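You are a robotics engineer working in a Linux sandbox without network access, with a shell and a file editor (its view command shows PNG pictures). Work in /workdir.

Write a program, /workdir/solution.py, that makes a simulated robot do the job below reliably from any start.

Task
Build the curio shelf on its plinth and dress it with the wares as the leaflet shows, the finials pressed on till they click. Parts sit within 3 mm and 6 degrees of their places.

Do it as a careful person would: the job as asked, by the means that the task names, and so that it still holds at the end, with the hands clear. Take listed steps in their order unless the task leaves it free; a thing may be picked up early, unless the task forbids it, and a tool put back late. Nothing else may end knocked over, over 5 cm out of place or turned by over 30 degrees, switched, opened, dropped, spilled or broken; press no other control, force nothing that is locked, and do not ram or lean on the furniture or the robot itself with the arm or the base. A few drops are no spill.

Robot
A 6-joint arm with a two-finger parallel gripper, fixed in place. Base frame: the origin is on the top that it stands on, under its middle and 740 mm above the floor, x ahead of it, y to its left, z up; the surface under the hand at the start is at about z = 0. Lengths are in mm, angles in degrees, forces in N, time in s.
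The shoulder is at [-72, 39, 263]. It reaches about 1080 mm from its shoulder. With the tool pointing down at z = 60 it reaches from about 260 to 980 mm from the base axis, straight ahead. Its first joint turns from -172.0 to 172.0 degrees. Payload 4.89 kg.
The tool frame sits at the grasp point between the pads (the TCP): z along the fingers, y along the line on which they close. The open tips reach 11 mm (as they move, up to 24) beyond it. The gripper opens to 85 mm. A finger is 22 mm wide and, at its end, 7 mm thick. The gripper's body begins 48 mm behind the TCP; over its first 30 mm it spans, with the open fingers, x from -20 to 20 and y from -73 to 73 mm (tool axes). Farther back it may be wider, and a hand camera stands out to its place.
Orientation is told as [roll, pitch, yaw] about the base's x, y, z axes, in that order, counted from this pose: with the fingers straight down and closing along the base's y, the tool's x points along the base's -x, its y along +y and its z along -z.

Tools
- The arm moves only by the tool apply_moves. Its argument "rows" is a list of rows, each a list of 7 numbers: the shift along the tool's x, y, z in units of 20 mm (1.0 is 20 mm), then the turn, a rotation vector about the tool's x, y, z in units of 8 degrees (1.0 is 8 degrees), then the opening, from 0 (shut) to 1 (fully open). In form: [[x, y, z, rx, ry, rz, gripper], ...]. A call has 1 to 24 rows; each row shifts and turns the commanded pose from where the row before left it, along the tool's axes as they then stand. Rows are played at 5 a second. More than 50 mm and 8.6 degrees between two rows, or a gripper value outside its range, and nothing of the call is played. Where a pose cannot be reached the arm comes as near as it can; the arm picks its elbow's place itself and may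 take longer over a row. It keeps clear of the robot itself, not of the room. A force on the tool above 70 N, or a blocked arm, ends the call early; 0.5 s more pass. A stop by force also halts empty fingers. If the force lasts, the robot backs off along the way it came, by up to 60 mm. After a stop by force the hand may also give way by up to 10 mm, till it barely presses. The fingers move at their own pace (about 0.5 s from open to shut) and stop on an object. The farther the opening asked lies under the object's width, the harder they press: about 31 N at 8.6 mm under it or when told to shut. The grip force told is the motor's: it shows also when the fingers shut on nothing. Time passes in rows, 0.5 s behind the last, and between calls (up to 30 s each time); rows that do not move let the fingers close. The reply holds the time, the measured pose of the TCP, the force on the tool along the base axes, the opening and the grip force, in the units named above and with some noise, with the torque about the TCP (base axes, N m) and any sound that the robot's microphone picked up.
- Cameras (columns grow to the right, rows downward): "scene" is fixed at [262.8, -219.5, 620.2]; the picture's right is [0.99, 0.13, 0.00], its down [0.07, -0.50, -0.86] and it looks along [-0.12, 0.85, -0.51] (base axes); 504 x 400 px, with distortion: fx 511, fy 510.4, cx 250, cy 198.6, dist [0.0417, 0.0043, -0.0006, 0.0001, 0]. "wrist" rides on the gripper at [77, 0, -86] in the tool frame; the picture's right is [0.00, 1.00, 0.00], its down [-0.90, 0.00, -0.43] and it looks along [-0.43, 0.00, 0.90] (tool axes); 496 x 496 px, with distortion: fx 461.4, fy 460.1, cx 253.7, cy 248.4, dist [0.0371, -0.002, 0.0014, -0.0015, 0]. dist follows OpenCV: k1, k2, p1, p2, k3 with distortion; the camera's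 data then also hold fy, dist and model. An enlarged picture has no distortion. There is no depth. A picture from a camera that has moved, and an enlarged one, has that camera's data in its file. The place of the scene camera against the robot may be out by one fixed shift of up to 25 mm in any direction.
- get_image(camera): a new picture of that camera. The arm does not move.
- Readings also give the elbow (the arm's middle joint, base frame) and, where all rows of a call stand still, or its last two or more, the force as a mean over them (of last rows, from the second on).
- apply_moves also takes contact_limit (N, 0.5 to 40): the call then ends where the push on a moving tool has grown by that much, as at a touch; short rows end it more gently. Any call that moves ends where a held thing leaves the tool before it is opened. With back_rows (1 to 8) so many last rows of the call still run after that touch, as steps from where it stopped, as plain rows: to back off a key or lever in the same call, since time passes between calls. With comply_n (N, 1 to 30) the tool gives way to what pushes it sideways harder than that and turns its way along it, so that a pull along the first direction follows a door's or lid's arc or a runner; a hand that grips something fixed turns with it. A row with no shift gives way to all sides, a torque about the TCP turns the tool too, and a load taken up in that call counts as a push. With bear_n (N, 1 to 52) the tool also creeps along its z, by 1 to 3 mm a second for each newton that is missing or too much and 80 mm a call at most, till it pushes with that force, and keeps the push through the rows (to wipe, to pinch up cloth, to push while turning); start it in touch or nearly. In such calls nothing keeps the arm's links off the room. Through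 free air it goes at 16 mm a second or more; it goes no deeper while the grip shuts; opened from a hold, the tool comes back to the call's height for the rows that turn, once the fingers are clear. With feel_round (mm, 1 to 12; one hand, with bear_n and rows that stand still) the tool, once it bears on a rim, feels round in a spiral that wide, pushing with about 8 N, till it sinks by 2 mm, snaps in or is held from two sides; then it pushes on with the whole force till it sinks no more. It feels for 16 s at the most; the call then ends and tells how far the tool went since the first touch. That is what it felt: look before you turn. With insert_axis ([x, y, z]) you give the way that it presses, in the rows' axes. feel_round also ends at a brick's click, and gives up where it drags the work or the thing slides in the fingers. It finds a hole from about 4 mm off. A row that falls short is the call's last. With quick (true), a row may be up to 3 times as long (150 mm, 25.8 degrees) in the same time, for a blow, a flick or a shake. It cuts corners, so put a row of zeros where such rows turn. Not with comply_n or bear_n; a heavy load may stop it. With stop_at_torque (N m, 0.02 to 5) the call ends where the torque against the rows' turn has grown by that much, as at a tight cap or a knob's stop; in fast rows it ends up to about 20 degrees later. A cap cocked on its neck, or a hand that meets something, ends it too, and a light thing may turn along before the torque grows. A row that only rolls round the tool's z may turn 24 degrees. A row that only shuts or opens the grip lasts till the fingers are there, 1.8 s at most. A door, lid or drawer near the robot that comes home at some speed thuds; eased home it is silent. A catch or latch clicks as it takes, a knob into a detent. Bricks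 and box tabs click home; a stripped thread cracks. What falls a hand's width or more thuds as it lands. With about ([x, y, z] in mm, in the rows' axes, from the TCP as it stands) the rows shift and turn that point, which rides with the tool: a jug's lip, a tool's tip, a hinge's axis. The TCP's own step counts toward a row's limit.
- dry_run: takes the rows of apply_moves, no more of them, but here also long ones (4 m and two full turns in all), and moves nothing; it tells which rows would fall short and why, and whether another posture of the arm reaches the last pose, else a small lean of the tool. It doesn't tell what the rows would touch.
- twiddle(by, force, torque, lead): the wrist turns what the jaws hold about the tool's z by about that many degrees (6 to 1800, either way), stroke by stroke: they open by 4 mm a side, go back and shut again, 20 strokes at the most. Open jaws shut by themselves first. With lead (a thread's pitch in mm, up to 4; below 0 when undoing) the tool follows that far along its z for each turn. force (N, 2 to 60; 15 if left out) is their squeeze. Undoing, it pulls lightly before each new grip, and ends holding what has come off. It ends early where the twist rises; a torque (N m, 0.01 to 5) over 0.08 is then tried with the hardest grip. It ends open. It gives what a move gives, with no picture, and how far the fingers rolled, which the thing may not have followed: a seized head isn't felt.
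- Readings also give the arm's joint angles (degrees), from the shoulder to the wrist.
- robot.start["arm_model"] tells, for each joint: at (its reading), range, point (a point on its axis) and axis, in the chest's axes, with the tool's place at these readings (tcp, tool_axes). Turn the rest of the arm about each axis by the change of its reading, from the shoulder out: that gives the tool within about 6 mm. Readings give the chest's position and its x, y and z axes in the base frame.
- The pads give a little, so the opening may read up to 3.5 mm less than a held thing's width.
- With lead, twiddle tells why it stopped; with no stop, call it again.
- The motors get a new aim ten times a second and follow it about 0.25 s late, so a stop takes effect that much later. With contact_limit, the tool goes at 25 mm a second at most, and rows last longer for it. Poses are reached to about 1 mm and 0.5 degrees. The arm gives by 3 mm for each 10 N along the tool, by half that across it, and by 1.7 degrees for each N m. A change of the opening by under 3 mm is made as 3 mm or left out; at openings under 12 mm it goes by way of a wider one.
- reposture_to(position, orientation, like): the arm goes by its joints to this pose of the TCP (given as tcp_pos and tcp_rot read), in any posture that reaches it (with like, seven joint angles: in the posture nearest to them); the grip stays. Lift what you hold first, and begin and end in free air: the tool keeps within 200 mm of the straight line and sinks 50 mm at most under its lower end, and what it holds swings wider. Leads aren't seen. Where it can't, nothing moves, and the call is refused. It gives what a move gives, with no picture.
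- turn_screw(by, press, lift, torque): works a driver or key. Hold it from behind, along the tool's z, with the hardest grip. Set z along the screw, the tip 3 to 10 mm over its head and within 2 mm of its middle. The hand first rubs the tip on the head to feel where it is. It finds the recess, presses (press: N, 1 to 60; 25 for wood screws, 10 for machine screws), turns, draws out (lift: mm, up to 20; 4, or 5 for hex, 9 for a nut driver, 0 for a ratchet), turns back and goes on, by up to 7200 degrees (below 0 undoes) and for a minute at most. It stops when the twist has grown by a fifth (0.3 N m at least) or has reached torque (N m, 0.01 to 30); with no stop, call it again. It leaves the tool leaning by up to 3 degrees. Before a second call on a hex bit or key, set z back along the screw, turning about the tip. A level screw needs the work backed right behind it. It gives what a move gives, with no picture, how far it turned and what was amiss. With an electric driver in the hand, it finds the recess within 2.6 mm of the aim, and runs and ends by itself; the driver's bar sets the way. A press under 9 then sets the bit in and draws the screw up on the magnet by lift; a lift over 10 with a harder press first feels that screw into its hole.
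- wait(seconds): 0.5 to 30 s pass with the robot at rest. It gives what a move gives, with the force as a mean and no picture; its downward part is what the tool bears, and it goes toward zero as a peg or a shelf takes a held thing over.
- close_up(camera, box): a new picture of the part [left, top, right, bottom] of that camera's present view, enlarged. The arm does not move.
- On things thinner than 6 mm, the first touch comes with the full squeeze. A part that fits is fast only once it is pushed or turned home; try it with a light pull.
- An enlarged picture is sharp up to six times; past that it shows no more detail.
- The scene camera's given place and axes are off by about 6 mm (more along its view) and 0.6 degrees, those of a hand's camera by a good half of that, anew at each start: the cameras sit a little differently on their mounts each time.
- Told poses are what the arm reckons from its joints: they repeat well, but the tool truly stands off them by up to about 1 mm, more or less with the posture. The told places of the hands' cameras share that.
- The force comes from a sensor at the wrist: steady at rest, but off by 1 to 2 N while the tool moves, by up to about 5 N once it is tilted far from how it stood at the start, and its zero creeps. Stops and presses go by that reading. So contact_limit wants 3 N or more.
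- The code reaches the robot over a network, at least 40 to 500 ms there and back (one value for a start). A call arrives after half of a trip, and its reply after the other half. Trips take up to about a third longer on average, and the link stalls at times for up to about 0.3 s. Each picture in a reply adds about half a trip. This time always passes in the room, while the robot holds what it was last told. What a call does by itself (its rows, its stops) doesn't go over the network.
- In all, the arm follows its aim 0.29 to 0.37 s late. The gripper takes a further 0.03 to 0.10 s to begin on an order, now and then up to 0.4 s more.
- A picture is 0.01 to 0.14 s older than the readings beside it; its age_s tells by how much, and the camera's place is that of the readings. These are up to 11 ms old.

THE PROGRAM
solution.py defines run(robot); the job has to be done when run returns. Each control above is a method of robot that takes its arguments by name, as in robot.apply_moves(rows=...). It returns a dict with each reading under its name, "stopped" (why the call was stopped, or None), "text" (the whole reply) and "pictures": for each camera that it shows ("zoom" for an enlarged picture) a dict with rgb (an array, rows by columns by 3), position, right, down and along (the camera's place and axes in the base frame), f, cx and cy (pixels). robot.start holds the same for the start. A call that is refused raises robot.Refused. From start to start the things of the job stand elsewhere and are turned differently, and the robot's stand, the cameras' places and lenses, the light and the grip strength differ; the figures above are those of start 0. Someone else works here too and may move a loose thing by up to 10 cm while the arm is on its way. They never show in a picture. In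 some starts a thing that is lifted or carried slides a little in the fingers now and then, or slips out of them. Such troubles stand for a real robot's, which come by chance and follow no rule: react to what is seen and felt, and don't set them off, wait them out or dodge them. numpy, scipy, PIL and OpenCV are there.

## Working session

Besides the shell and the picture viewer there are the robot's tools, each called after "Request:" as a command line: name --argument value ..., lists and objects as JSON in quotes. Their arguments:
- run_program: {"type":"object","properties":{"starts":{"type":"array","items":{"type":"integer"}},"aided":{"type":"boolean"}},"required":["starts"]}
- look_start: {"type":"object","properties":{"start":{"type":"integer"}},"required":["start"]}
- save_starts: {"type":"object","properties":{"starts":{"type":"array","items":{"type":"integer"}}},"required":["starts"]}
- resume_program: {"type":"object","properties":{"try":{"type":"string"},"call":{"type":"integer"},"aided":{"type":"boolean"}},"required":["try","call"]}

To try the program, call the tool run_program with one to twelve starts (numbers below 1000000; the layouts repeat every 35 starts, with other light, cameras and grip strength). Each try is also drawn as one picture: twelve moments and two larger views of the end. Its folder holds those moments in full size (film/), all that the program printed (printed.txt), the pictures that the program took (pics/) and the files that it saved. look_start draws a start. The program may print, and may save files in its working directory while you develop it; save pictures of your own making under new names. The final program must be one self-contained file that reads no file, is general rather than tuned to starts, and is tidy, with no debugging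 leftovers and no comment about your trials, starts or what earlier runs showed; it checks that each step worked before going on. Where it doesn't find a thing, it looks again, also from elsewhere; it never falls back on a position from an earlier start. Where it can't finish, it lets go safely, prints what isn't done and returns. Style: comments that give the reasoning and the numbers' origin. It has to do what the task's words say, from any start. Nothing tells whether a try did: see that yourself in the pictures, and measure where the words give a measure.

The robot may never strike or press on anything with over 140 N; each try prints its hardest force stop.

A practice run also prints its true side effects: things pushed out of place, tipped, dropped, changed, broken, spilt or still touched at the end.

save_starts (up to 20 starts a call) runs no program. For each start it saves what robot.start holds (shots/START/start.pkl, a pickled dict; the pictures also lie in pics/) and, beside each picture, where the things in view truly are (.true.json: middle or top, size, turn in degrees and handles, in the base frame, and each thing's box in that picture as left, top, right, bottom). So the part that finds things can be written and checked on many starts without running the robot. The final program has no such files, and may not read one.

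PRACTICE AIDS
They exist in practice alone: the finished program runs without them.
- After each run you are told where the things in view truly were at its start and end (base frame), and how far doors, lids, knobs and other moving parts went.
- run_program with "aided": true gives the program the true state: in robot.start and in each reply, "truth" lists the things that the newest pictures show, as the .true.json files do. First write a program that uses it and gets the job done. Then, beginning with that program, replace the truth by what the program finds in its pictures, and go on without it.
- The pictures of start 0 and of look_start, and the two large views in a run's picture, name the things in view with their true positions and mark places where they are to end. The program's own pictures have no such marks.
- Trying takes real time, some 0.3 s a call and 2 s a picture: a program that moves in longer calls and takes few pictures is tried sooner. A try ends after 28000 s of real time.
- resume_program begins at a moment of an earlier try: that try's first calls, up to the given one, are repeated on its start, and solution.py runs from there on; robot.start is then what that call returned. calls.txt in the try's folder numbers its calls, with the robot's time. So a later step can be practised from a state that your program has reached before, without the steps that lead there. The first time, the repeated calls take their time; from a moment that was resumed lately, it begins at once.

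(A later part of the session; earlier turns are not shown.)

```bash
cd /workdir/dev; cat c_arm.py
```

```text
# ------------------------------------------------------------------------------------------------
# The arm: reach, clearance, routes and moves
# ------------------------------------------------------------------------------------------------

# Link sizes as robot.start["arm_model"] gives them.
WAIST = np.array([60.0, 0, 263])        # on the first joint's axis, at the shoulder's height
UPPER_ARM, FOREARM, WRIST_LINK, SIDE_STEP, HAND = 425, 392, 100, 134, 242
FULL_STRETCH = 811                      # shoulder to the forearm's end with the elbow bent by 14
POST = np.array([-82, -142, 598])       # the top of a post on the robot's stand
STAND = Shape("dark", [block((-180, 180), (-200, 200), (0, 125))])     # with the 20 mm it keeps off
FULL_GAP = 85


def hand_pose(position, yaw, lean=0.0):
    """Fingers down, the camera facing along yaw. A lean below 0 tips the fingers that way too."""
    return pose(position) @ turn(Z, yaw) @ turn(Y, lean) @ pose(axes=np.diag([-1.0, 1, -1]))


def raised(T, height):
    return shift(0, 0, height) @ T


def arm_axes(waist, pitch):
    """Unit vectors: outward, to the arm's left, and along the short wrist link."""
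    out = np.array([np.cos(waist), np.sin(waist), 0])
    return out, np.array([-out[1], out[0], 0]), out * np.cos(pitch) - Z * np.sin(pitch)


def posture(T):
    """Waist angle, wrist's reach, TCP height, and the wrist's pitch, swing and roll (radians).

    Blending these gives moves that swing round the robot and never wind the last joint past its end.
    """
    x, z = T[:3, 0], T[:3, 2]
    wrist = T[:3, 3] - HAND * z - WAIST
    waist = np.arctan2(wrist[1], wrist[0]) - np.arcsin(min(1, SIDE_STEP / np.hypot(*wrist[:2])))
    out, left, _ = arm_axes(waist, 0)
    link = unit(np.cross(z, left))
    return np.array([waist, wrist @ out, T[2, 3], np.arctan2(-link[2], link @ out),
                     np.arccos(z @ left), np.arctan2(np.cross(x, link) @ z, -link @ x)])


def from_posture(u):
    """The pose for a posture, drawn in as far as the arm's length demands."""
    waist, reach, height, pitch, swing, roll = u
    out, left, link = arm_axes(waist, pitch)
    z = left * np.cos(swing) + np.cross(left, link) * np.sin(swing)
    x = -link * np.cos(roll) - np.cross(z, link) * np.sin(roll)
    rise = height - HAND * z[2] - WRIST_LINK * link[2] - WAIST[2]
    reach = min(reach, np.sqrt(max(FULL_STRETCH ** 2 - rise ** 2, 0)) + WRIST_LINK * link @ out)
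    position = WAIST + reach * out + SIDE_STEP * left + HAND * z
    return pose((*position[:2], height), np.column_stack([x, np.cross(z, x), z]))


def arm_spheres(T):
    """Rows of centre and radius that cover the arm up to the gripper; None if T is out of reach."""
    waist, reach, _, pitch, swing, roll = posture(T)
    out, left, link = arm_axes(waist, pitch)
    wrist = T[:3, 3] - HAND * T[:3, 2]
    end = wrist - WRIST_LINK * link - SIDE_STEP * left
    stretch = np.linalg.norm(end - WAIST)
    if not (165 < stretch < FULL_STRETCH + 1 and (end - WAIST) @ out > 60
            and abs(roll) < np.radians(168) and np.sin(swing) > 0.3):
        return None
    lift = np.arctan2(end[2] - WAIST[2], (end - WAIST) @ out) + np.arccos(
        (stretch ** 2 + UPPER_ARM ** 2 - FOREARM ** 2) / (2 * stretch * UPPER_ARM))
    elbow = WAIST + UPPER_ARM * (out * np.cos(lift) + Z * np.sin(lift))
    upper_arm = np.linspace(WAIST, elbow, 8) + 138 * left
    forearm = np.linspace(elbow, end, 12) + 7 * left
    # The arm refuses to bring its forearm nearer to the post, or its hand nearer to the post or
    # to its own links, than dry runs tell here.
    post = np.linspace(POST * (1, 1, 0), POST, 16)
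    hand = carry(T, [(0, 0, 0), (0, 0, -HAND), (0, 0, -120), (80, 0, -100)])
    if (cdist(forearm, post).min() < 110 or cdist(hand, post).min() < 105
            or cdist(hand, upper_arm).min() < 150 or cdist(hand, forearm).min() < 85):
        return None
    corner = end + SIDE_STEP * left
    links = [(upper_arm[3:], 65), (forearm, 52),
             (np.linspace(end - 20 * left, corner, 5), 50),
             (np.linspace(corner - 25 * link, wrist, 4), 50),
             (np.linspace(wrist - 25 * T[:3, 2], wrist + 110 * T[:3, 2], 5), 47)]
    return np.vstack([np.column_stack([centres, np.full(len(centres), radius)])
                      for centres, radius in links])


@functools.cache
def hand_skin(gap):
    """Points all over the gripper, in the tool frame; closest together on the fingertips."""
    rest = [block((-20, 20), (-38, 38), (-48, -80)), turned((38, -76), (38, -140)),
            block((60, 102), (-17, 17), (-77, -128)),       # the camera,
            block((30, 70), (-17, 17), (-100, -135)),       # its bracket
            block((-57, -35), (-17, 17), (-82, -135))]      # and the gripper's plug
    solids = finger_solids(gap) + rest
    return np.vstack([surface_points(s, 4 if s[:, 2].max() > 0 else 9) for s in solids])


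def clearance(points, things):
    """The least distance of points (or spheres, with a radius added) to (shape, pose) pairs."""
    radii = points[:, 3] if points.shape[1] > 3 else np.zeros(len(points))
    least = 40.0
    for shape, T in things:
        local = carry(inverse(T), points[:, :3])
        near = np.maximum(shape.low - local, local - shape.high).max(1) < radii + least
        if near.any():
            least = min(least, (-shape.depth(local[near]) - radii[near]).min())
    return least


def hand_clearance(poses, gap, things, load=np.zeros((0, 3))):
    """The least room for arm, hand and a load's points at these poses; -inf if out of reach."""
    spheres = [arm_spheres(T) for T in poses]
    if any(s is None for s in spheres):
        return -np.inf
    skin = np.vstack([hand_skin(round(gap)), load])
    # The arm's outline is known less well than the hand's, so it keeps 8 mm more.
    return min(clearance(np.vstack(spheres) + (0, 0, 0, 8), things),
               clearance(np.vstack([carry(T, skin) for T in poses]), things))


def line(A, B, step, turn_step=7.0):
    """Poses from A (left out) straight to B, at most step mm and turn_step degrees apart."""
    change = difference(A, B)
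    count = int(max(np.linalg.norm(change[:3]) / step, np.linalg.norm(change[3:]) / turn_step)) + 1
    return [nudged(A, change * (i + 1) / count) for i in range(count)]


def sweep(A, B, step):
    """Like line, but blending the postures."""
    a, b = posture(A), posture(B)
    count = 1
    while True:
        poses = [from_posture(u) for u in np.linspace(a, b, count + 1)]
        changes = np.array([difference(P, Q) for P, Q in zip(poses, poses[1:])])
        excess = max(np.linalg.norm(changes[:, :3], axis=1).max() / step,
                     np.linalg.norm(changes[:, 3:], axis=1).max() / 8.2)
        if excess <= 1:
            return poses[1:]
        count = int(count * excess) + 1


def ways_up(T):
    """Ways to rise from T, for each mm of height: plumb, along the fingers, outward and inward."""
    out = unit((T[:3, 3] - WAIST) * (1, 1, 0))
    return Z, -T[:3, 2] / max(-T[2, 2], 0.5), Z + 0.6 * out, Z - 0.6 * out


def routes(start, goal, room, room_aloft):
    """Yields the upper corners of clear ways up from start, across and down to goal, plainest first.

    room tells the least room along a list of poses. Each way is as low as leaves 18 mm across.
    """
    ends = start, goal
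    needed = [min(room([T]), 7) - 1 for T in ends]
    for choice in sorted(itertools.product(range(4), repeat=2), key=sum):
        for height in min(start[2, 3], goal[2, 3]) + np.arange(0, 450, 25):
            tops = [from_posture(posture(shift(*max(0, height - T[2, 3]) * ways_up(T)[i]) @ T))
                    for T, i in zip(ends, choice)]
            if room_aloft(sweep(*tops, 14)) > 18:
                if all(room(line(T, top, 12)) > least for T, top, least in zip(ends, tops, needed)):
                    yield tops
                break


class Arm:
    """Moves the hand and takes pictures. aim is the commanded pose, tool the measured one."""

    def __init__(self, robot):
        self.robot, self.optics = robot, Optics()
        self.opening, self.offset = FULL_GAP, np.zeros(3)
        self.note(robot.start)
        # The TCP readings and the hand camera's told place differ by a small fixed shift.
        self.offset = self.look().tool[:3, 3] - self.tool[:3, 3]
        self.note(robot.start)
        self.aim = self.tool

    def note(self, reply):
        roll, pitch, yaw = reply["tcp_rot"]
        self.tool = (pose(reply["tcp_pos"] + self.offset) @ turn(Z, yaw) @ turn(Y, pitch)
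                     @ turn(X, roll) @ hand_pose((0, 0, 0), 0))
        self.gap, self.force = reply["finger_gap"], np.array(reply["ft_force"])
        self.text = reply["text"]

    def rows(self, poses):
        changes = [difference(A, B) for A, B in zip([self.aim] + poses, poses)]
        return [[*map(float, c / (20, 20, 20, 8, 8, 8)), float(self.opening / FULL_GAP)]
                for c in changes]

    def reaches(self, poses):
        """Whether the arm can go straight from one of these poses to the next, by a dry run."""
        try:
            return "fall short" not in self.robot.dry_run(rows=self.rows(poses))["text"]
        except self.robot.Refused:      # too long to be tried at once; the move itself will tell
            return True

    def play(self, poses, **options):
        """Goes through the poses, a row each. Returns why it stopped short, or None."""
        for first in range(0, len(poses), 24):
            chunk = poses[first:first + 24]
            reply = self.robot.apply_moves(rows=self.rows(chunk), **options)
            self.note(reply)
            stop = reply["stopped"] or ("out of reach" if "out of reach" in self.text else None)
            self.aim = self.tool if stop else chunk[-1]
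            if stop:
                return stop
        # Rows are relative, so small errors in the aim would add up. In free air the hand rests
        # within 0.7 mm of the true aim: move the reckoning halfway there.
        if np.linalg.norm(self.force) < 3:
            self.aim = nudged(self.aim, 0.5 * difference(self.aim, self.tool))
        return None

    def set_fingers(self, opening):
        self.opening = float(np.clip(opening, 0, FULL_GAP))
        return self.play([self.aim] * 3)

    def look(self, shape=None, T=None):
        """A hand camera picture; enlarged round a shape at pose T, if that is small in it."""
        reply = None
        if shape is not None:
            local = carry(inverse(self.tool @ MOUNT) @ T, shape.corners)
            pixels = local[:, :2] / np.maximum(local[:, 2:], 20) * FOCAL + PICTURE / 2
            low, high = np.clip([pixels.min(0), pixels.max(0)], 0, PICTURE)
            # Keep 15 mm of the surroundings in the picture; past 4 times there is no more to gain.
            half = max((high - low).max() / 2 + 15 * FOCAL / max(local[:, 2].mean(), 20), PICTURE / 8)
            if half < 0.42 * PICTURE:
                x, y = np.clip((low + high) / 2, half, PICTURE - half)
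                box = [int(v) for v in (x - half, y - half, x + half, y + half)]
                reply = self.robot.close_up(camera="wrist", box=box)["pictures"]["zoom"]
        if reply is None:
            reply = self.robot.get_image(camera="wrist")["pictures"]["wrist"]
        return View(reply, self.gap, self.optics)


def look_pose(point, yaw, distance, lean=0.0):
    """The hand's pose that has point in the middle of the picture, at that distance."""
    T = hand_pose((0, 0, 0), yaw, lean)
    return pose(point - carry(T @ MOUNT, distance * Z)) @ T
```

```bash
cd /workdir/dev; cat d_world.py
```

```text
# ------------------------------------------------------------------------------------------------
# The kit, and finding it on the table
# ------------------------------------------------------------------------------------------------

class Trouble(Exception):
    """A step can't go on as planned."""


class Part:
    """A part of the kit: where it is (None while unknown), and its place in the plinth's frame."""

    def __init__(self, name, shape, x=0, z=0):
        self.name, self.shape, self.place = name, shape, shift(x, 0, z)
        self.pose = self.last_seen = None
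        self.done = False

    def lose(self):
        self.last_seen, self.pose, self.done = carry(self.pose, self.shape.middle), None, False


def leaflet_steps():
    """The parts in the leaflet's order; x runs to the right as one faces the name plate."""
    return [Part("left medium upright", MEDIUM, -120, 22),
            Part("middle medium upright", MEDIUM, 0, 22),
            Part("tallest upright", TALLEST, 120, 22),
            Part("red cup", RED_CUP, -60, 22 - RECESS_DEPTH),
            Part("vase", VASE, 62, 22 - RECESS_DEPTH),
            Part("long board", LONG_BOARD, -48, 82),
            Part("tall upright", TALL, -92, 92),
            Part("white cup", WHITE_CUP, -48, 92 - RECESS_DEPTH),
            Part("lower short upright", SHORT, 24, 92),
            Part("short board", SHORT_BOARD, 73, 132),
            Part("upper short upright", SHORT, 52, 142),
            Part("blue cup", BLUE_CUP, 88, 142 - RECESS_DEPTH),
            Part("top board", TOP_BOARD, -20, 182),
            Part("left finial", FINIAL, -20 - PIN_X, 192),
            Part("right finial", FINIAL, -20 + PIN_X, 192),
            Part("teapot", TEAPOT, -20, 192 - RECESS_DEPTH),
            Part("lid", LID, -20, 192 - RECESS_DEPTH + LID_SEAT)]


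GOOD_MERIT = 0.38


def merit(found):
    """One number for a fit. True ones reach 0.6 to 0.95; look-alikes mostly stay under 0.45."""
    return found.support * min(1, found.fill / 0.75) * min(1, found.seen / 40)


def both_ways(shape, T):
    """T, and T turned end for end: a rough outline says little about which way round a thing lies."""
    middle = pose(carry(T, shape.middle))
    return [T] if is_spun(shape, T) else [T, middle @ turn(Z, 180) @ inverse(middle) @ T]


def search(views, shape, rest, centre, radius, others, count=4):
    """Fits of a shape that rests on the table within radius of centre, the best first."""
    yaws = [0] if is_spun(shape, rest) else np.arange(0, 360, np.clip(500 / shape.radius, 3, 30))
    # The leaflet hides all behind it, so only its foot marks its place clearly.
    probe = LEAFLET_FOOT if shape is LEAFLET else shape
    fits = [fit(views, shape, U, on_level(U, 1, 0.2), others, 5 + shape.radius / 20)
            for T in candidates(views, probe, rest, centre, radius, count, yaws, others)
            for U in both_ways(probe, T)]
    fits.sort(key=merit, reverse=True)
    middles = [carry(f.pose, shape.middle) for f in fits]
    return [f for i, f in enumerate(fits)
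            if all(np.linalg.norm(middles[i] - m) > 12 for m in middles[:i])]


class Clutter:
    """Whatever else stands about, as a map of cells that are taken up to one height."""

    CELL, CORNER, CELLS = 5, np.array([-1300, -1300]), 520

    def __init__(self, taken, height):
        self.away = distance_transform_edt(~taken) * self.CELL if taken.any() else taken + 1e3
        self.low, self.high = np.r_[self.CORNER, 0], np.r_[-self.CORNER, height]

    def depth(self, points):
        cells = ((points[:, :2] - self.CORNER) / self.CELL).round().astype(int)
        column, row = np.clip(cells, 0, self.CELLS - 1).T
        return -np.maximum(self.away[row, column], points[:, 2] - self.high[2])

    @classmethod
    def level(cls, views, images, z):
        return sum(view.level(image, z, cls.CORNER, cls.CELL, cls.CELLS)
                   for view, image in zip(views, images))

    @classmethod
    def table_outline(cls, views):
        """The corners of the rectangle round the table top."""
        table = cls.level(views, [v.mask("table") for v in views], 0) > 0.6
        table = cv2.morphologyEx(table.astype(np.uint8), cv2.MORPH_OPEN, np.ones((7, 7)))
        outline = max(cv2.findContours(table, cv2.RETR_EXTERNAL, cv2.CHAIN_APPROX_SIMPLE)[0],
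                      key=cv2.contourArea)
        return cv2.boxPoints(cv2.minAreaRect(outline)) * cls.CELL + cls.CORNER

    @classmethod
    def mapped(cls, views, known, outline):
        """Maps of unknown things. A cell is free from the height at which table shows through it."""
        unknown = [v.usable * v.apart_from(known) for v in views]
        table = [v.mask("table") * u for v, u in zip(views, unknown)]
        on_table = cv2.fillConvexPoly(np.zeros((cls.CELLS,) * 2, np.uint8),
                                      ((outline - cls.CORNER) / cls.CELL).astype(np.int32), 1)
        taken = (cls.level(views, unknown, 0) > 0.9) & (cv2.erode(on_table, np.ones((7, 7))) > 0)
        maps = []
        for z, height in ((0, 35), (30, 70), (65, 110)):
            taken &= cls.level(views, table, z) < 0.4
            taken = cv2.morphologyEx(taken.astype(np.uint8), cv2.MORPH_OPEN, np.ones((3, 3))) > 0
            maps.append((cls(taken, height), np.eye(4)))
        return maps


def walls(outline):
    """The robot stands at a free corner of the table; walls run along the edges far from it."""
    wall = Shape("white", [block((10, 300), (-1500, 1500), (0, 1500))])
    for a, b in zip(outline, np.roll(outline, -1, axis=0)):
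        foot = a - unit(b - a) * (a @ unit(b - a))
        if np.linalg.norm(foot) > 550:
            yield wall, shift(*foot, 0) @ turn(Z, heading(foot))


class Bench:
    """What is known of the table, and the moves and looks that keep it up to date."""

    def __init__(self, arm):
        self.arm, self.parts = arm, leaflet_steps()
        self.plinth = Part("plinth", PLINTH)
        self.rack = Part("rack", RACK)
        self.leaflet = Part("leaflet", LEAFLET)
        self.fixed, self.clutter, self.outline = [(STAND, np.eye(4))], [], None
        self.held = self.grip = None        # the part in the hand, and its pose in the tool frame
        # The scene camera is aimed at the work.
        scene = arm.robot.start["pictures"]["scene"]
        eye, along = np.array(scene["position"]), np.array(scene["along"])
        self.bearing = heading(eye - along * eye[2] / along[2] - WAIST)

    def things(self, *without):
        if self.held:
            self.held.pose = self.arm.tool @ self.grip
        everything = [self.plinth, self.rack, self.leaflet] + self.parts
        return [(p.shape, p.pose) for p in everything if p.pose is not None and p not in without]

    def obstacles(self, *without):
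        return self.things(self.held, *without) + self.fixed + self.clutter

    def loose(self):
        """The parts that lie on the table."""
        return [p for p in self.parts if p.pose is not None and p is not self.held
                and carry(p.pose, p.shape.corners)[:, 2].min() < 4]

    # ---- Getting about

    def room(self, poses, more=()):
        """The least room for the hand as it is now, with its load, at these poses."""
        load = carry(self.grip, self.held.shape.skin) if self.held else np.zeros((0, 3))
        return hand_clearance(poses, self.arm.gap, self.obstacles() + list(more), load)

    def way_to(self, goal, then=()):
        """A clear path to goal, from where the arm can go on to the poses then; or None."""
        # Any loose part may have been moved since it was seen, so cross above the tallest of them.
        tallest = max((p.shape.high[2] for p in self.loose() if p.shape not in UPRIGHTS), default=10)
        sheet = Shape("dark", [block((-2e3, 2e3), (-2e3, 2e3), (-50, tallest - 8))]), np.eye(4)
        start, step = self.arm.aim, 30 if self.held else 45
        for A, B in routes(start, goal, self.room, lambda poses: self.room(poses, [sheet])):
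            across = sweep(A, B, step)
            if self.arm.reaches([A, *across[::-(len(across) // 8 + 1)][::-1], goal, *then]):
                # The arm lags by a third of a second: a still row stops it cutting a corner.
                legs = line(start, A, step), across, line(B, goal, step)
                return [T for leg in legs for T in leg + leg[-1:]]
            dbg('dry run fails')
        return None

    def follow(self, path, **options):
        """Plays a path and returns why it stopped short, or None. A lost load is a Trouble."""
        gap = self.arm.gap
        stop = self.arm.play(path, **options)
        if stop: dbg('stop',stop[:90],self.arm.tool[:3,3],self.arm.force,self.arm.gap)
        if self.held and (self.arm.gap < gap - 4 or stop and "left" in stop):
            dbg('DROP',self.arm.text)
            part, self.held = self.held, None
            part.pose = self.arm.tool @ self.grip
            part.lose()
            raise Trouble(f"the {part.name} slipped out of the fingers")
        return stop

    def move(self, goal, step, **options):
        """Goes straight to goal, in rows of step mm, and settles there."""
        return self.follow(line(self.arm.aim, goal, step) + [goal], **options)

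    def travel(self, goal, then=()):
        path = self.way_to(goal, then)
        if path is None:
            raise Trouble("there is no clear way for the arm")
        if self.follow(path):
            raise Trouble("the arm was stopped on its way")

    def face(self, point, distance, yaws=(0, 35, -35, 70, -70, 110, -110, 150, -150)):
        """Aims the camera at point, from the first of these directions (0 is outward) that is free."""
        outward = heading(point - WAIST)
        for further, lean, yaw in itertools.product((0, 80), (0, -15, 15, -30, 30), yaws):
            T = look_pose(point, outward + yaw, distance + further, lean)
            if self.room([T]) > 20:
                path = self.way_to(T)
                if path and not self.follow(path):
                    return True
        return False

    # ---- Finding things

    def sweep_views(self, offsets, rings):
        """Pictures from high up, at these bearings from the work's, on (radius, lean) rings."""
        views = []
        for radius, lean in rings:
            # Right of -92 degrees the stand's post is in the forearm's way.
            bearings = np.unique(np.maximum(self.bearing + np.array(offsets), -92))
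            if heading(self.arm.aim[:3, 3] - WAIST) > bearings.mean():
                bearings = bearings[::-1]
            for bearing in bearings:
                spot = carry(pose((*WAIST[:2], 430)) @ turn(Z, bearing), radius * X)
                T = hand_pose(spot, bearing, lean)
                path = self.way_to(T) if self.room([T]) > 20 else None
                if path and not self.follow(path):
                    views.append(self.arm.look())
        return views

    def first_sweep(self):
        return self.sweep_views((-50, -25, 0, 25, 50), ((500, 0), (430, 22)))

    def second_sweep(self):
        return self.sweep_views((-62, -37, -12, 12, 37, 62), ((680, 8), (480, 12)))

    def inspect(self, part, T):
        """Takes a close picture of what seems to be the part at pose T, and fits it there."""
        if not self.face(carry(T, part.shape.middle), 220 + 0.5 * part.shape.radius):
            return Fit(T, 0.0, 0.0, 0.0)
        view = self.arm.look(part.shape, T)
        return max((fit([view], part.shape, U, on_level(U), self.things(part), 6)
                    for U in both_ways(part.shape, T)), key=merit)

    def find(self, part, views, centre=None, radius=750, ways=None):
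        """Looks for the part in the views, lying in so many ways. A close picture has to agree."""
        if centre is None:
            centre = carry(pose(WAIST) @ turn(Z, self.bearing), 600 * X)
        fits = [f for rest in rests(part.shape)[:ways]
                for f in search(views, part.shape, rest, centre, radius, self.things(part))]
        for found in sorted(fits, key=merit, reverse=True)[:3]:
            if merit(found) > 0.35:
                close = self.inspect(part, found.pose)
                dbg('find',part.name,found.pose[:2,3].round(),merit(found),'close',close.pose[:3,3],heading(close.pose[:3,0]),*close[1:])
                if merit(close) > GOOD_MERIT:
                    part.pose = close.pose
                    return True
        return False

    def find_again(self, part):
        """Looks for a lost part round where it was last seen, from two sides, then all over."""
        if part.last_seen is not None:
            centre, views = part.last_seen * (1, 1, 0), []
            for yaws in ((0, 35, -35, 70, -70), (110, -110, 150, -150, 70, -70)):
                if self.face(centre, 430, yaws):
                    views.append(self.arm.look())
                    if self.find(part, views, centre, 220):
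                        return
        views = []
        for sweep_table in (self.first_sweep, self.second_sweep):
            views += sweep_table()
            if self.find(part, views):
                return
        raise Trouble(f"the {part.name} is not to be seen")

    def find_kit(self, views):
        """Finds what hasn't been found yet, the large things first: they then mask the pictures."""
        centre = carry(pose(WAIST) @ turn(Z, self.bearing), 600 * X)
        for thing, shape in ((self.plinth, PLINTH), (self.leaflet, LEAFLET), (self.rack, FULL_RACK)):
            if thing.pose is None:
                fits = search(views, shape, np.eye(4), centre, 750, self.things(), 6)
                dbg('find',shape.colour,[round(float(merit(f)),2) for f in fits[:3]])
                if not fits or merit(fits[0]) < 0.42:
                    return False
                thing.pose = fits[0].pose
        if not self.arm.optics.calibrated:
            self.fill_rack()
            self.study_plinth()
            self.leaflet.pose = fit(views, LEAFLET, self.leaflet.pose, on_level(np.eye(4)), (), 8).pose
            self.rack.pose = fit(views, FULL_RACK, self.rack.pose, on_level(np.eye(4)), (), 6).pose
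            self.fill_rack()
        for part in sorted(self.parts, key=lambda p: -p.shape.radius):
            if part.pose is None:
                self.find(part, views, ways=1)
        return all(p.pose is not None for p in self.parts)

    def fill_rack(self):
        uprights = [p for p in self.parts if p.shape in UPRIGHTS]
        for shape, T in zip(RACK_ORDER, RACK_PLACES):
            part = next(p for p in uprights if p.shape is shape)
            part.pose = self.rack.pose @ T
            uprights.remove(part)

    def survey(self):
        """The first look round: the table and its walls, the kit, and what else stands there."""
        arm = self.arm
        # An arm that starts beyond the post has to swing clear of it before it draws in.
        start = posture(arm.aim)
        if start[0] < np.radians(-105):
            arm.play(sweep(arm.aim, from_posture(np.r_[np.radians(-100), start[1:]]), 45))
        views = self.first_sweep()
        arm.optics.learn_table(views)
        self.outline = Clutter.table_outline(views)
        self.fixed += walls(self.outline)
        dbg('table',self.outline.round().tolist(),[T[:2,3].round().tolist() for s,T in self.fixed[1:]])
        if not self.find_kit(views):
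            views += self.second_sweep()
            self.find_kit(views)
        if not arm.optics.calibrated:
            raise Trouble("the plinth, the rack or the leaflet is not to be seen")
        self.clutter = Clutter.mapped(views, self.things(), self.outline)

    def study_plinth(self):
        """Looks at the plinth from all sides, to calibrate the camera and find the name plate."""
        T = self.plinth.pose
        along = heading(T[:3, 0]) - heading(T[:3, 3] - WAIST)
        yaws = sorted((along + k * 90 + 180) % 360 - 180 for k in range(4))
        views = [self.arm.look() for yaw, distance in zip(yaws, (300, 230, 300, 230))
                 if self.face(carry(T, 22 * Z), distance, (yaw, yaw + 20, yaw - 20))]
        T = calibrate(self.arm.optics, views, PLINTH, T, self.things(self.plinth))

        def plate(U):
            """How much less red the pictures are where the plate would be: it is brass."""
            points = carry(U, NAME_PLATE)
            shown = [1 - v.sample(v.mask("wood"), v.project(points)[0]).mean() for v in views
                     if carry(inverse(U), v.camera[:3, 3])[1] < -90]
            return np.mean(shown) if shown else 0.5
        dbg('mount',difference(np.eye(4),self.arm.optics.mount_error),'plate',plate(T),plate(T@turn(Z,180)),len(views),'offset',self.arm.offset)
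        T = max(T, T @ turn(Z, 180), key=plate)
        self.plinth.pose = fit(views, PLINTH, T, on_level(T), self.things(self.plinth), 2).pose

    def free_spots(self, part):
        """Bare places in easy reach where the part could be put down: roomy ones near it first."""
        scored, obstacles = [], self.obstacles(part)
        for bearing, radius in itertools.product(range(-60, 61, 4), range(380, 760, 30)):
            spot = carry(pose((*WAIST[:2], 0)) @ turn(Z, max(self.bearing + bearing, -80)), radius * X)
            edge = cv2.pointPolygonTest(self.outline.astype(np.float32), spot[:2].tolist(), True)
            # Past 120 mm round the part even a leaning hand has no use for more room.
            room = min(edge, 80 + clearance(np.array([[*spot[:2], 5, 80 + part.shape.radius]]), obstacles))
            if room > 25 and edge > part.shape.radius + 40:
                scored.append((0.05 * np.linalg.norm(spot - part.pose[:3, 3]) - room, spot))
        spots = []
        for _, spot in sorted(scored, key=lambda pair: pair[0]):
            if all(np.linalg.norm(spot - other) > 80 for other in spots):
                spots.append(spot)
        return spots[:5]
```

```bash
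cd /workdir/dev; cat e_job.py
```

```text
# ------------------------------------------------------------------------------------------------
# Ways to hold the parts
# ------------------------------------------------------------------------------------------------

# hold: the hand's pose in the part's frame; width: of the part between the pads; cost: what is
# given away in hold and in view next to a plain grip from above, counted in degrees of lean.
Grip = namedtuple("Grip", "cost width hold")

FINGER_ROOM = 16        # the fingers open this much wider than the part
SQUEEZE = 12            # and are told to shut this much narrower: that gives their full force
LEANS = (0, 12, -12, 24, -24, 36, -36, 45, -45, 52, -52)


def pinches(shape, upright):
    """Where a part can be pinched, in its own frame: where it is widest, above its middle of weight.

    Each is a cost, a point, the heading of the line between the pads, the part's width there, and
    how far up the pads the point should lie.
    """
    if shape in BOARDS:
        return [(0.7 * abs(x), (x, 0, 5), 90, 58, 8) for x in (0, 20, -20, 40, -40)]
    if shape in UPRIGHTS:
        return [(0, (0, 0, shape.high[2] - 22), 90, 58, 13)]
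    if shape is TEAPOT:
        return [(0.3 * abs(a), (0, 0, 24), 90 + a, 63, 11) for a in (0, 18, -18, 35, -35)]
    height, width, inset = ((25.8, 48, 13) if shape in CUPS else (47.5, 47, 12) if shape is VASE else
                            (21, 10, 6) if shape is LID else (12, 15, 8) if upright else (17, 15, 8))
    return [(0, (0, 0, height), a, width, inset) for a in range(10, 180, 20)]


def grips(shape, T):
    """The grips from above on a part at pose T."""
    # The fingertips keep 1.5 mm above the table, or above the lid's dome.
    floor = carry(T, shape.corners)[:, 2].min() + (13.5 if shape is LID and is_upright(T) else 1.5)
    for cost, point, across, width, inset in pinches(shape, is_upright(T)):
        point, axis = carry(T, point), (T @ turn(Z, across))[:3, 0]
        for side, lean in itertools.product((90, -90), LEANS if abs(axis[2]) < 0.15 else ()):
            # Where that is too low, the point is taken nearer to the pad's lowest corner.
            sin, cos = np.sin(np.radians(lean)), np.cos(np.radians(lean))
            share = min(1, (point[2] - floor) / (inset * cos + 11 * abs(sin)))
            aside = 11 * (1 - share) * np.sign(lean)
            tool = (hand_pose(point, heading(axis) + side, lean)
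                    @ shift(aside, 0, share * inset - finger_reach(width)))
            grip = Grip(cost, width, inverse(T) @ tool)
            if clearance(hand_skin(open_gap(grip)), [(shape, inverse(grip.hold))]) > 0.5:
                yield grip


def open_gap(grip):
    return min(grip.width + FINGER_ROOM, FULL_GAP)


def lean_of(tool):
    return angle_between(tool[:3, 2], -Z)


def drawn_back(tool, shape, T):
    """The pose from which to go for a grip: the fingertips 25 mm clear of the part, 55 at least."""
    top = -carry(inverse(tool) @ T, shape.corners)[:, 2].min()
    return tool @ shift(0, 0, -np.clip(top + 45, 55, 85))


def entry_depth(shape):
    """How far above its seat a part first meets what guides it in."""
    return (9 if shape in BOARDS + UPRIGHTS else PIN_HEIGHT if shape is FINIAL
            else 8.5 if shape is LID else RECESS_DEPTH)


# ------------------------------------------------------------------------------------------------
# The job
# ------------------------------------------------------------------------------------------------

ATTEMPTS = 10           # for each part, the moves that only turn it or put it aside included


class Job(Bench):
    """Plans, takes and places the parts, one after another."""

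    def __init__(self, arm):
        super().__init__(arm)
        self.failed = []        # the hand's poses in grips on the present part that came to nothing

    # ---- Planning

    def grip_room(self, part, grip, T):
        """The least room for the hand at a grip on the part at pose T, and on its ways in and out."""
        tool, gap = T @ grip.hold, open_gap(grip)
        if carry(tool, hand_skin(gap))[:, 2].min() < 0.5:
            return -np.inf
        poses = [tool, *line(tool, drawn_back(tool, part.shape, T), 25), raised(tool, 30)]
        return hand_clearance(poses, gap, self.obstacles(part))

    def best_move(self, part, start, goals, steepest=55, accept=lambda goal: True):
        """The best grip that takes the part from start to one of the goals, and that goal; or None."""
        options = []
        for grip, goal in itertools.product(grips(part.shape, start), goals):
            tools = start @ grip.hold, goal @ grip.hold
            if lean_of(tools[1]) < steepest:
                # Least roll at the wrist keeps the camera on the robot's side, and the moves short.
                cost = grip.cost + sum(lean_of(T) / 2 + 3 * abs(posture(T)[5]) for T in tools)
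                cost += 40 * sum(np.linalg.norm(difference(T, tools[0])) < 22 for T in self.failed)
                options.append((cost, grip, goal))
        known = {}

        def room(grip, T):
            key = tuple((T @ grip.hold).round(1).flat)
            if key not in known:
                known[key] = self.grip_room(part, grip, T)
            return known[key]
        best, least_cost = None, np.inf
        for cost, grip, goal in sorted(options, key=lambda option: option[0]):
            if cost > least_cost:
                break
            if room(grip, start) > 2 and room(grip, goal) > 2:
                cost += 3 * max(0, 9 - min(room(grip, start), room(grip, goal)))
                if cost < least_cost and accept(goal):
                    best, least_cost = (grip, goal), cost
        return best

    def move_home(self, part, start):
        # A finial is pressed on along the fingers, so it has to be stood up first.
        steepest = 30 if part.shape is FINIAL else 55
        return self.best_move(part, start, like_poses(part.shape, self.seat(part)), steepest)

    def move_aside(self, part, start, turns=1):
        """A move to a free spot from where the part can go home, or be stood up first; or None."""
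        ways = [shift(*-start[:3, 3] * (1, 1, 0)) @ start][:turns]
        if not is_upright(start) and part.shape not in UPRIGHTS:    # a tenon is too thin to stand on
            ways.insert(0, np.eye(4))
        if part.shape in UPRIGHTS and is_upright(start):
            return None
        known = {}

        def leads_on(goal):
            key = tuple(goal[:3, 3 if is_spun(part.shape, goal) else slice(None)].round(1).flat)
            if key not in known:
                known[key] = self.move_home(part, goal) or self.move_aside(part, goal, 0)
            return known[key]
        for rest, spot in itertools.product(ways, self.free_spots(part)):
            goals = [shift(*spot) @ turn(Z, yaw) @ rest for yaw in range(0, 360, 30)]
            move = self.best_move(part, start, goals, accept=leads_on)
            if move:
                return move
        return None

    # ---- Keeping track

    def refit(self, part, view):
        """Updates the pose of a part at rest from a picture; False if it isn't where it should be."""
        T = part.pose
        found = track(view, part.shape, T, lambda slide: on_level(T, 0.7, 0.3, 1.5 * slide),
                      self.things(part))
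        dbg(' refit',part.name,difference(T,found.pose),*found[1:])
        if merit(found) > GOOD_MERIT:
            part.pose = nearest_like(part.shape, found.pose, T)
        return merit(found) > GOOD_MERIT or found.seen < 40

    def see_held(self, view):
        """Updates how the held part sits in the fingers."""
        part = self.held
        found = track(view, part.shape, view.tool @ self.grip,
                      lambda slide: in_fingers(self.grip, 0.8 * slide), self.things(part))
        dbg(' held',difference(view.tool@self.grip,found.pose),*found[1:])
        if merit(found) < 0.3:
            raise Trouble(f"the {part.name} doesn't show in the fingers as it should")
        self.grip = inverse(view.tool) @ found.pose

    def see_shelf(self, view):
        """Updates the pose of the plinth, and of all that stands on it, from its woodwork."""
        built = [self.plinth] + [p for p in self.parts if p.done]
        wood = [p for p in built if p.shape in (PLINTH, *BOARDS, *UPRIGHTS)]
        T = self.plinth.pose
        found = track(view, joined([(p.shape, p.place) for p in wood]), T,
                      lambda slide: on_level(T, 0.5, 0.05, slide), self.things(*wood))
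        dbg(' shelf',difference(T,found.pose),*found[1:])
        if found.seen < 150:        # a board in the hand can hide nearly all of it
            return
        if merit(found) < 0.35:
            raise Trouble("the shelf isn't where it was")
        for p in built:
            p.pose = found.pose @ inverse(T) @ p.pose

    def seat(self, part, view=None):
        """The pose at which the part belongs, on what bears it as the picture shows that."""
        if view:
            self.see_shelf(view)
        bearers = [p for p in self.parts if p.done and p.place[2, 3] < part.place[2, 3]
                   and p.shape in (*BOARDS, TEAPOT)]
        if part.shape in BOARDS or not bearers:
            return self.plinth.pose @ part.place
        bearer = bearers[-1]
        if view:
            found = fit([view], bearer.shape, bearer.pose, (1, 1, 0.4, 0.1, 0.1, 0.5),
                        self.things(bearer), 2)
            dbg(' bearer',difference(bearer.pose,found.pose),*found[1:])
            bearer.pose = found.pose if merit(found) > GOOD_MERIT else bearer.pose
        T = bearer.pose @ inverse(bearer.place) @ part.place
        return shift(*T[:3, 3]) @ turn(Z, heading(T[:3, 0]))

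    def look_round(self, part):
        """Makes sure that the part, and all that could have been put beside it, lie where they did."""
        if not self.face(carry(part.pose, part.shape.middle), 400):
            return
        view = self.arm.look()
        for p in self.loose():
            if apart(p.pose, part.pose) < 250 and not self.refit(p, view):
                close = self.inspect(p, p.pose)
                if merit(close) > GOOD_MERIT:
                    p.pose = close.pose
                else:
                    p.lose()

    # ---- Taking

    def take(self, part, grip):
        arm, shape = self.arm, part.shape
        tool = part.pose @ grip.hold
        self.failed.append(tool)
        arm.opening = open_gap(grip)
        self.travel(drawn_back(tool, shape, part.pose), [tool, raised(tool, 30)])
        if not self.refit(part, arm.look(shape, part.pose)):
            self.failed.pop()
            part.lose()
            raise Trouble(f"the {part.name} isn't where it was")
        tool = part.pose @ grip.hold
        back = drawn_back(tool, shape, part.pose)
        self.follow(line(arm.aim, back, 10) + line(back, tool @ shift(0, 0, -45), 15))
        if self.move(tool, 4, contact_limit=5):
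            raise Trouble(f"the fingers met something on their way to the {part.name}")
        if not self.refit(part, arm.look(shape, part.pose)):
            raise Trouble(f"the {part.name} isn't between the fingers")
        dbg(' at grip',difference(part.pose@grip.hold,arm.tool))
        if apart(part.pose @ grip.hold, arm.tool) > 1.5:
            self.move(part.pose @ grip.hold, 2, contact_limit=5)
        arm.set_fingers(grip.width - SQUEEZE)
        dbg(' gap',arm.gap,grip.width,arm.force)
        # The pads give by up to 3.5 mm.
        if not -5 < arm.gap - grip.width < 3:
            arm.set_fingers(open_gap(grip))
            raise Trouble(f"the fingers didn't close on the {part.name} as they should")
        self.held, self.grip = part, inverse(arm.tool) @ part.pose
        # Slowly while a tenon or a rim may still catch.
        out, clear = raised(arm.aim, 12), raised(arm.aim, 30)
        self.follow(line(arm.aim, out, 3) + line(out, clear, 9) + [clear])
        self.see_held(arm.look(shape, arm.tool @ self.grip))

    # ---- Placing

    def line_up(self, locate, height):
        """Brings the held part to height mm over the pose that locate(view) gives it.

        Returns the hand's pose that seats it. Part and seat are measured in the same picture,
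        so the errors of camera and arm drop out.
        """
        for look in range(4):
            view = self.arm.look()
            self.see_held(view)
            now = view.tool @ self.grip
            seat = nearest_like(self.held.shape, locate(view), now)
            tool, miss = seat @ inverse(self.grip), difference(raised(seat, height), now)
            dbg(' miss',miss)
            # The hand itself comes to rest up to 0.7 mm off its aim.
            if look and np.hypot(*miss[:2]) < 1 and np.abs(miss[3:]).max() < 0.8:
                break
            if self.room([raised(tool, height)]) < 0:
                raise Trouble(f"the {self.held.name} has slid too far in the fingers")
            self.follow(line(self.arm.aim, raised(tool, height), 6, 3) + [raised(tool, height)])
        return tool

    def lower(self, locate):
        """Lets the held part down into its seat; where it catches, again a little to one side."""
        arm, part = self.arm, self.held
        above = entry_depth(part.shape) + 3
        for dx, dy in ((0, 0), (0, 0), (1.5, 0), (-1.5, 0), (0, 1.5), (0, -1.5)):
            tool = self.line_up(locate, above)
            tool = tool @ self.grip @ shift(dx, dy, 0) @ inverse(self.grip)
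            # No deeper than 1 mm past the seat: some 6 N on a board's free end would tip it up.
            self.follow(line(arm.aim, raised(tool, above), 3)
                        + line(raised(tool, above), raised(tool, -1), 1.5), contact_limit=6)
            high = arm.tool[2, 3] - tool[2, 3]
            dbg(' down',high,difference(tool,arm.tool),arm.force)
            if part.shape is FINIAL and high < 6.5:
                return self.press(tool)
            if high < 2.2:
                return
            self.move(raised(tool, above + 8), 3)
        raise Trouble(f"the {part.name} doesn't go into its place")

    def press(self, tool):
        arm = self.arm
        for i in range(16):
            self.follow([raised(arm.aim, -1.0)])
            dbg(' press',arm.aim[2,3]-tool[2,3],arm.tool[2,3]-tool[2,3],arm.force,[l for l in arm.text.split('\n') if 'sound' in l or 'click' in l])
            arm.look()
            if 'click' in arm.text or arm.force[2] > 28:
                break

    def let_go(self):
        """Opens the fingers and draws them back along their own line."""
        arm, part = self.arm, self.held
        part.pose, self.held = arm.tool @ self.grip, None
        arm.set_fingers(arm.gap + FINGER_ROOM)
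        self.move(drawn_back(arm.aim, part.shape, part.pose), 10)

    def put_home(self, part, goal):
        """Puts the held part in its place on the shelf, and checks that it sits there."""
        arm, shape = self.arm, part.shape
        hover = raised(goal @ inverse(self.grip), entry_depth(shape) + 15)
        if shape in BOARDS:
            # A board hides what is under it, so the shelf is measured from beside it.
            self.travel(max((hover @ shift(0, y, 0) for y in (-60, 60)), key=lambda T: self.room([T])))
            view = arm.look()
            self.see_held(view)
            self.see_shelf(view)
            self.move(raised(nearest_like(shape, self.seat(part), goal), 24) @ inverse(self.grip), 15)
        else:
            self.travel(hover)
        self.lower(lambda view: self.seat(part, view))
        self.let_go()

        view = arm.look()
        seat = self.seat(part, view)
        found = track(view, shape, part.pose, lambda slide: on_level(seat, slide, slide, 2 * slide),
                      self.things(part))
        part.pose = nearest_like(shape, found.pose, seat)
        miss = difference(seat, part.pose)
        dbg(' placed',miss,*found[1:])
        if merit(found) < 0.3:
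            part.lose()
            raise Trouble(f"the {part.name} didn't stay in its place")
        # Slots and pins leave no choice of place; a recess does, and gets a finer test.
        if (np.hypot(*miss[:2]) > (2 if entry_depth(shape) == RECESS_DEPTH else 3)
                or miss[2] > 3 or np.abs(miss[3:]).max() > 4):
            raise Trouble(f"the {part.name} doesn't sit well")
        part.done = True

    def put_aside(self, part, goal):
        """Puts the held part down at a pose on the table."""
        self.travel(raised(goal @ inverse(self.grip), 25))
        self.see_held(self.arm.look(part.shape, self.arm.tool @ self.grip))
        tool = nearest_like(part.shape, goal, self.arm.aim @ self.grip) @ inverse(self.grip)
        self.move(raised(tool, 6), 6)
        self.move(raised(tool, -2), 1.5, contact_limit=4)
        dbg(' aside',difference(tool,self.arm.tool),self.arm.force)
        self.let_go()
        part.pose = nearest_like(part.shape, goal, part.pose)
        if not self.refit(part, self.arm.look(part.shape, part.pose)):
            part.lose()

    # ---- The whole

    def advance(self, part):
        """One try at getting the part into its place, or to where it can be taken better."""
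        if part.pose is not None and part in self.loose():
            self.look_round(part)
        for lost in self.parts:
            if lost.pose is None:
                self.find_again(lost)
        home = self.move_home(part, part.pose)
        move = home or self.move_aside(part, part.pose)
        if not move:
            raise Trouble(f"there is no way to take the {part.name}")
        grip, goal = move
        dbg('==',part.name,'home' if home else 'aside',part.pose[:3,3],goal[:3,3],np.degrees(posture(part.pose@grip.hold)[3:]).round(),np.degrees(posture(goal@grip.hold)[3:]).round())
        self.take(part, grip)
        (self.put_home if home else self.put_aside)(part, goal)

    def recover(self):
        """Frees the hand after a trouble."""
        if self.held:
            raise SystemExit
        self.move(self.arm.aim @ shift(0, 0, -40), 8, contact_limit=10)

    def build(self):
        for part in self.parts:
            if part.done: continue
            self.failed = []
            for _ in range(ATTEMPTS):
                dbgsnap(self)
                try:
                    self.advance(part)
                except Trouble as trouble:
                    dbg('TROUBLE',trouble)
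                    print(f"Trying again: {trouble}.")
                    self.recover()
                if part.done:
                    break
            else:
                raise Trouble(f"the {part.name} couldn't be put in its place")


def run(robot):
    job = Job(Arm(robot))
    job.survey()
    job.build()
```

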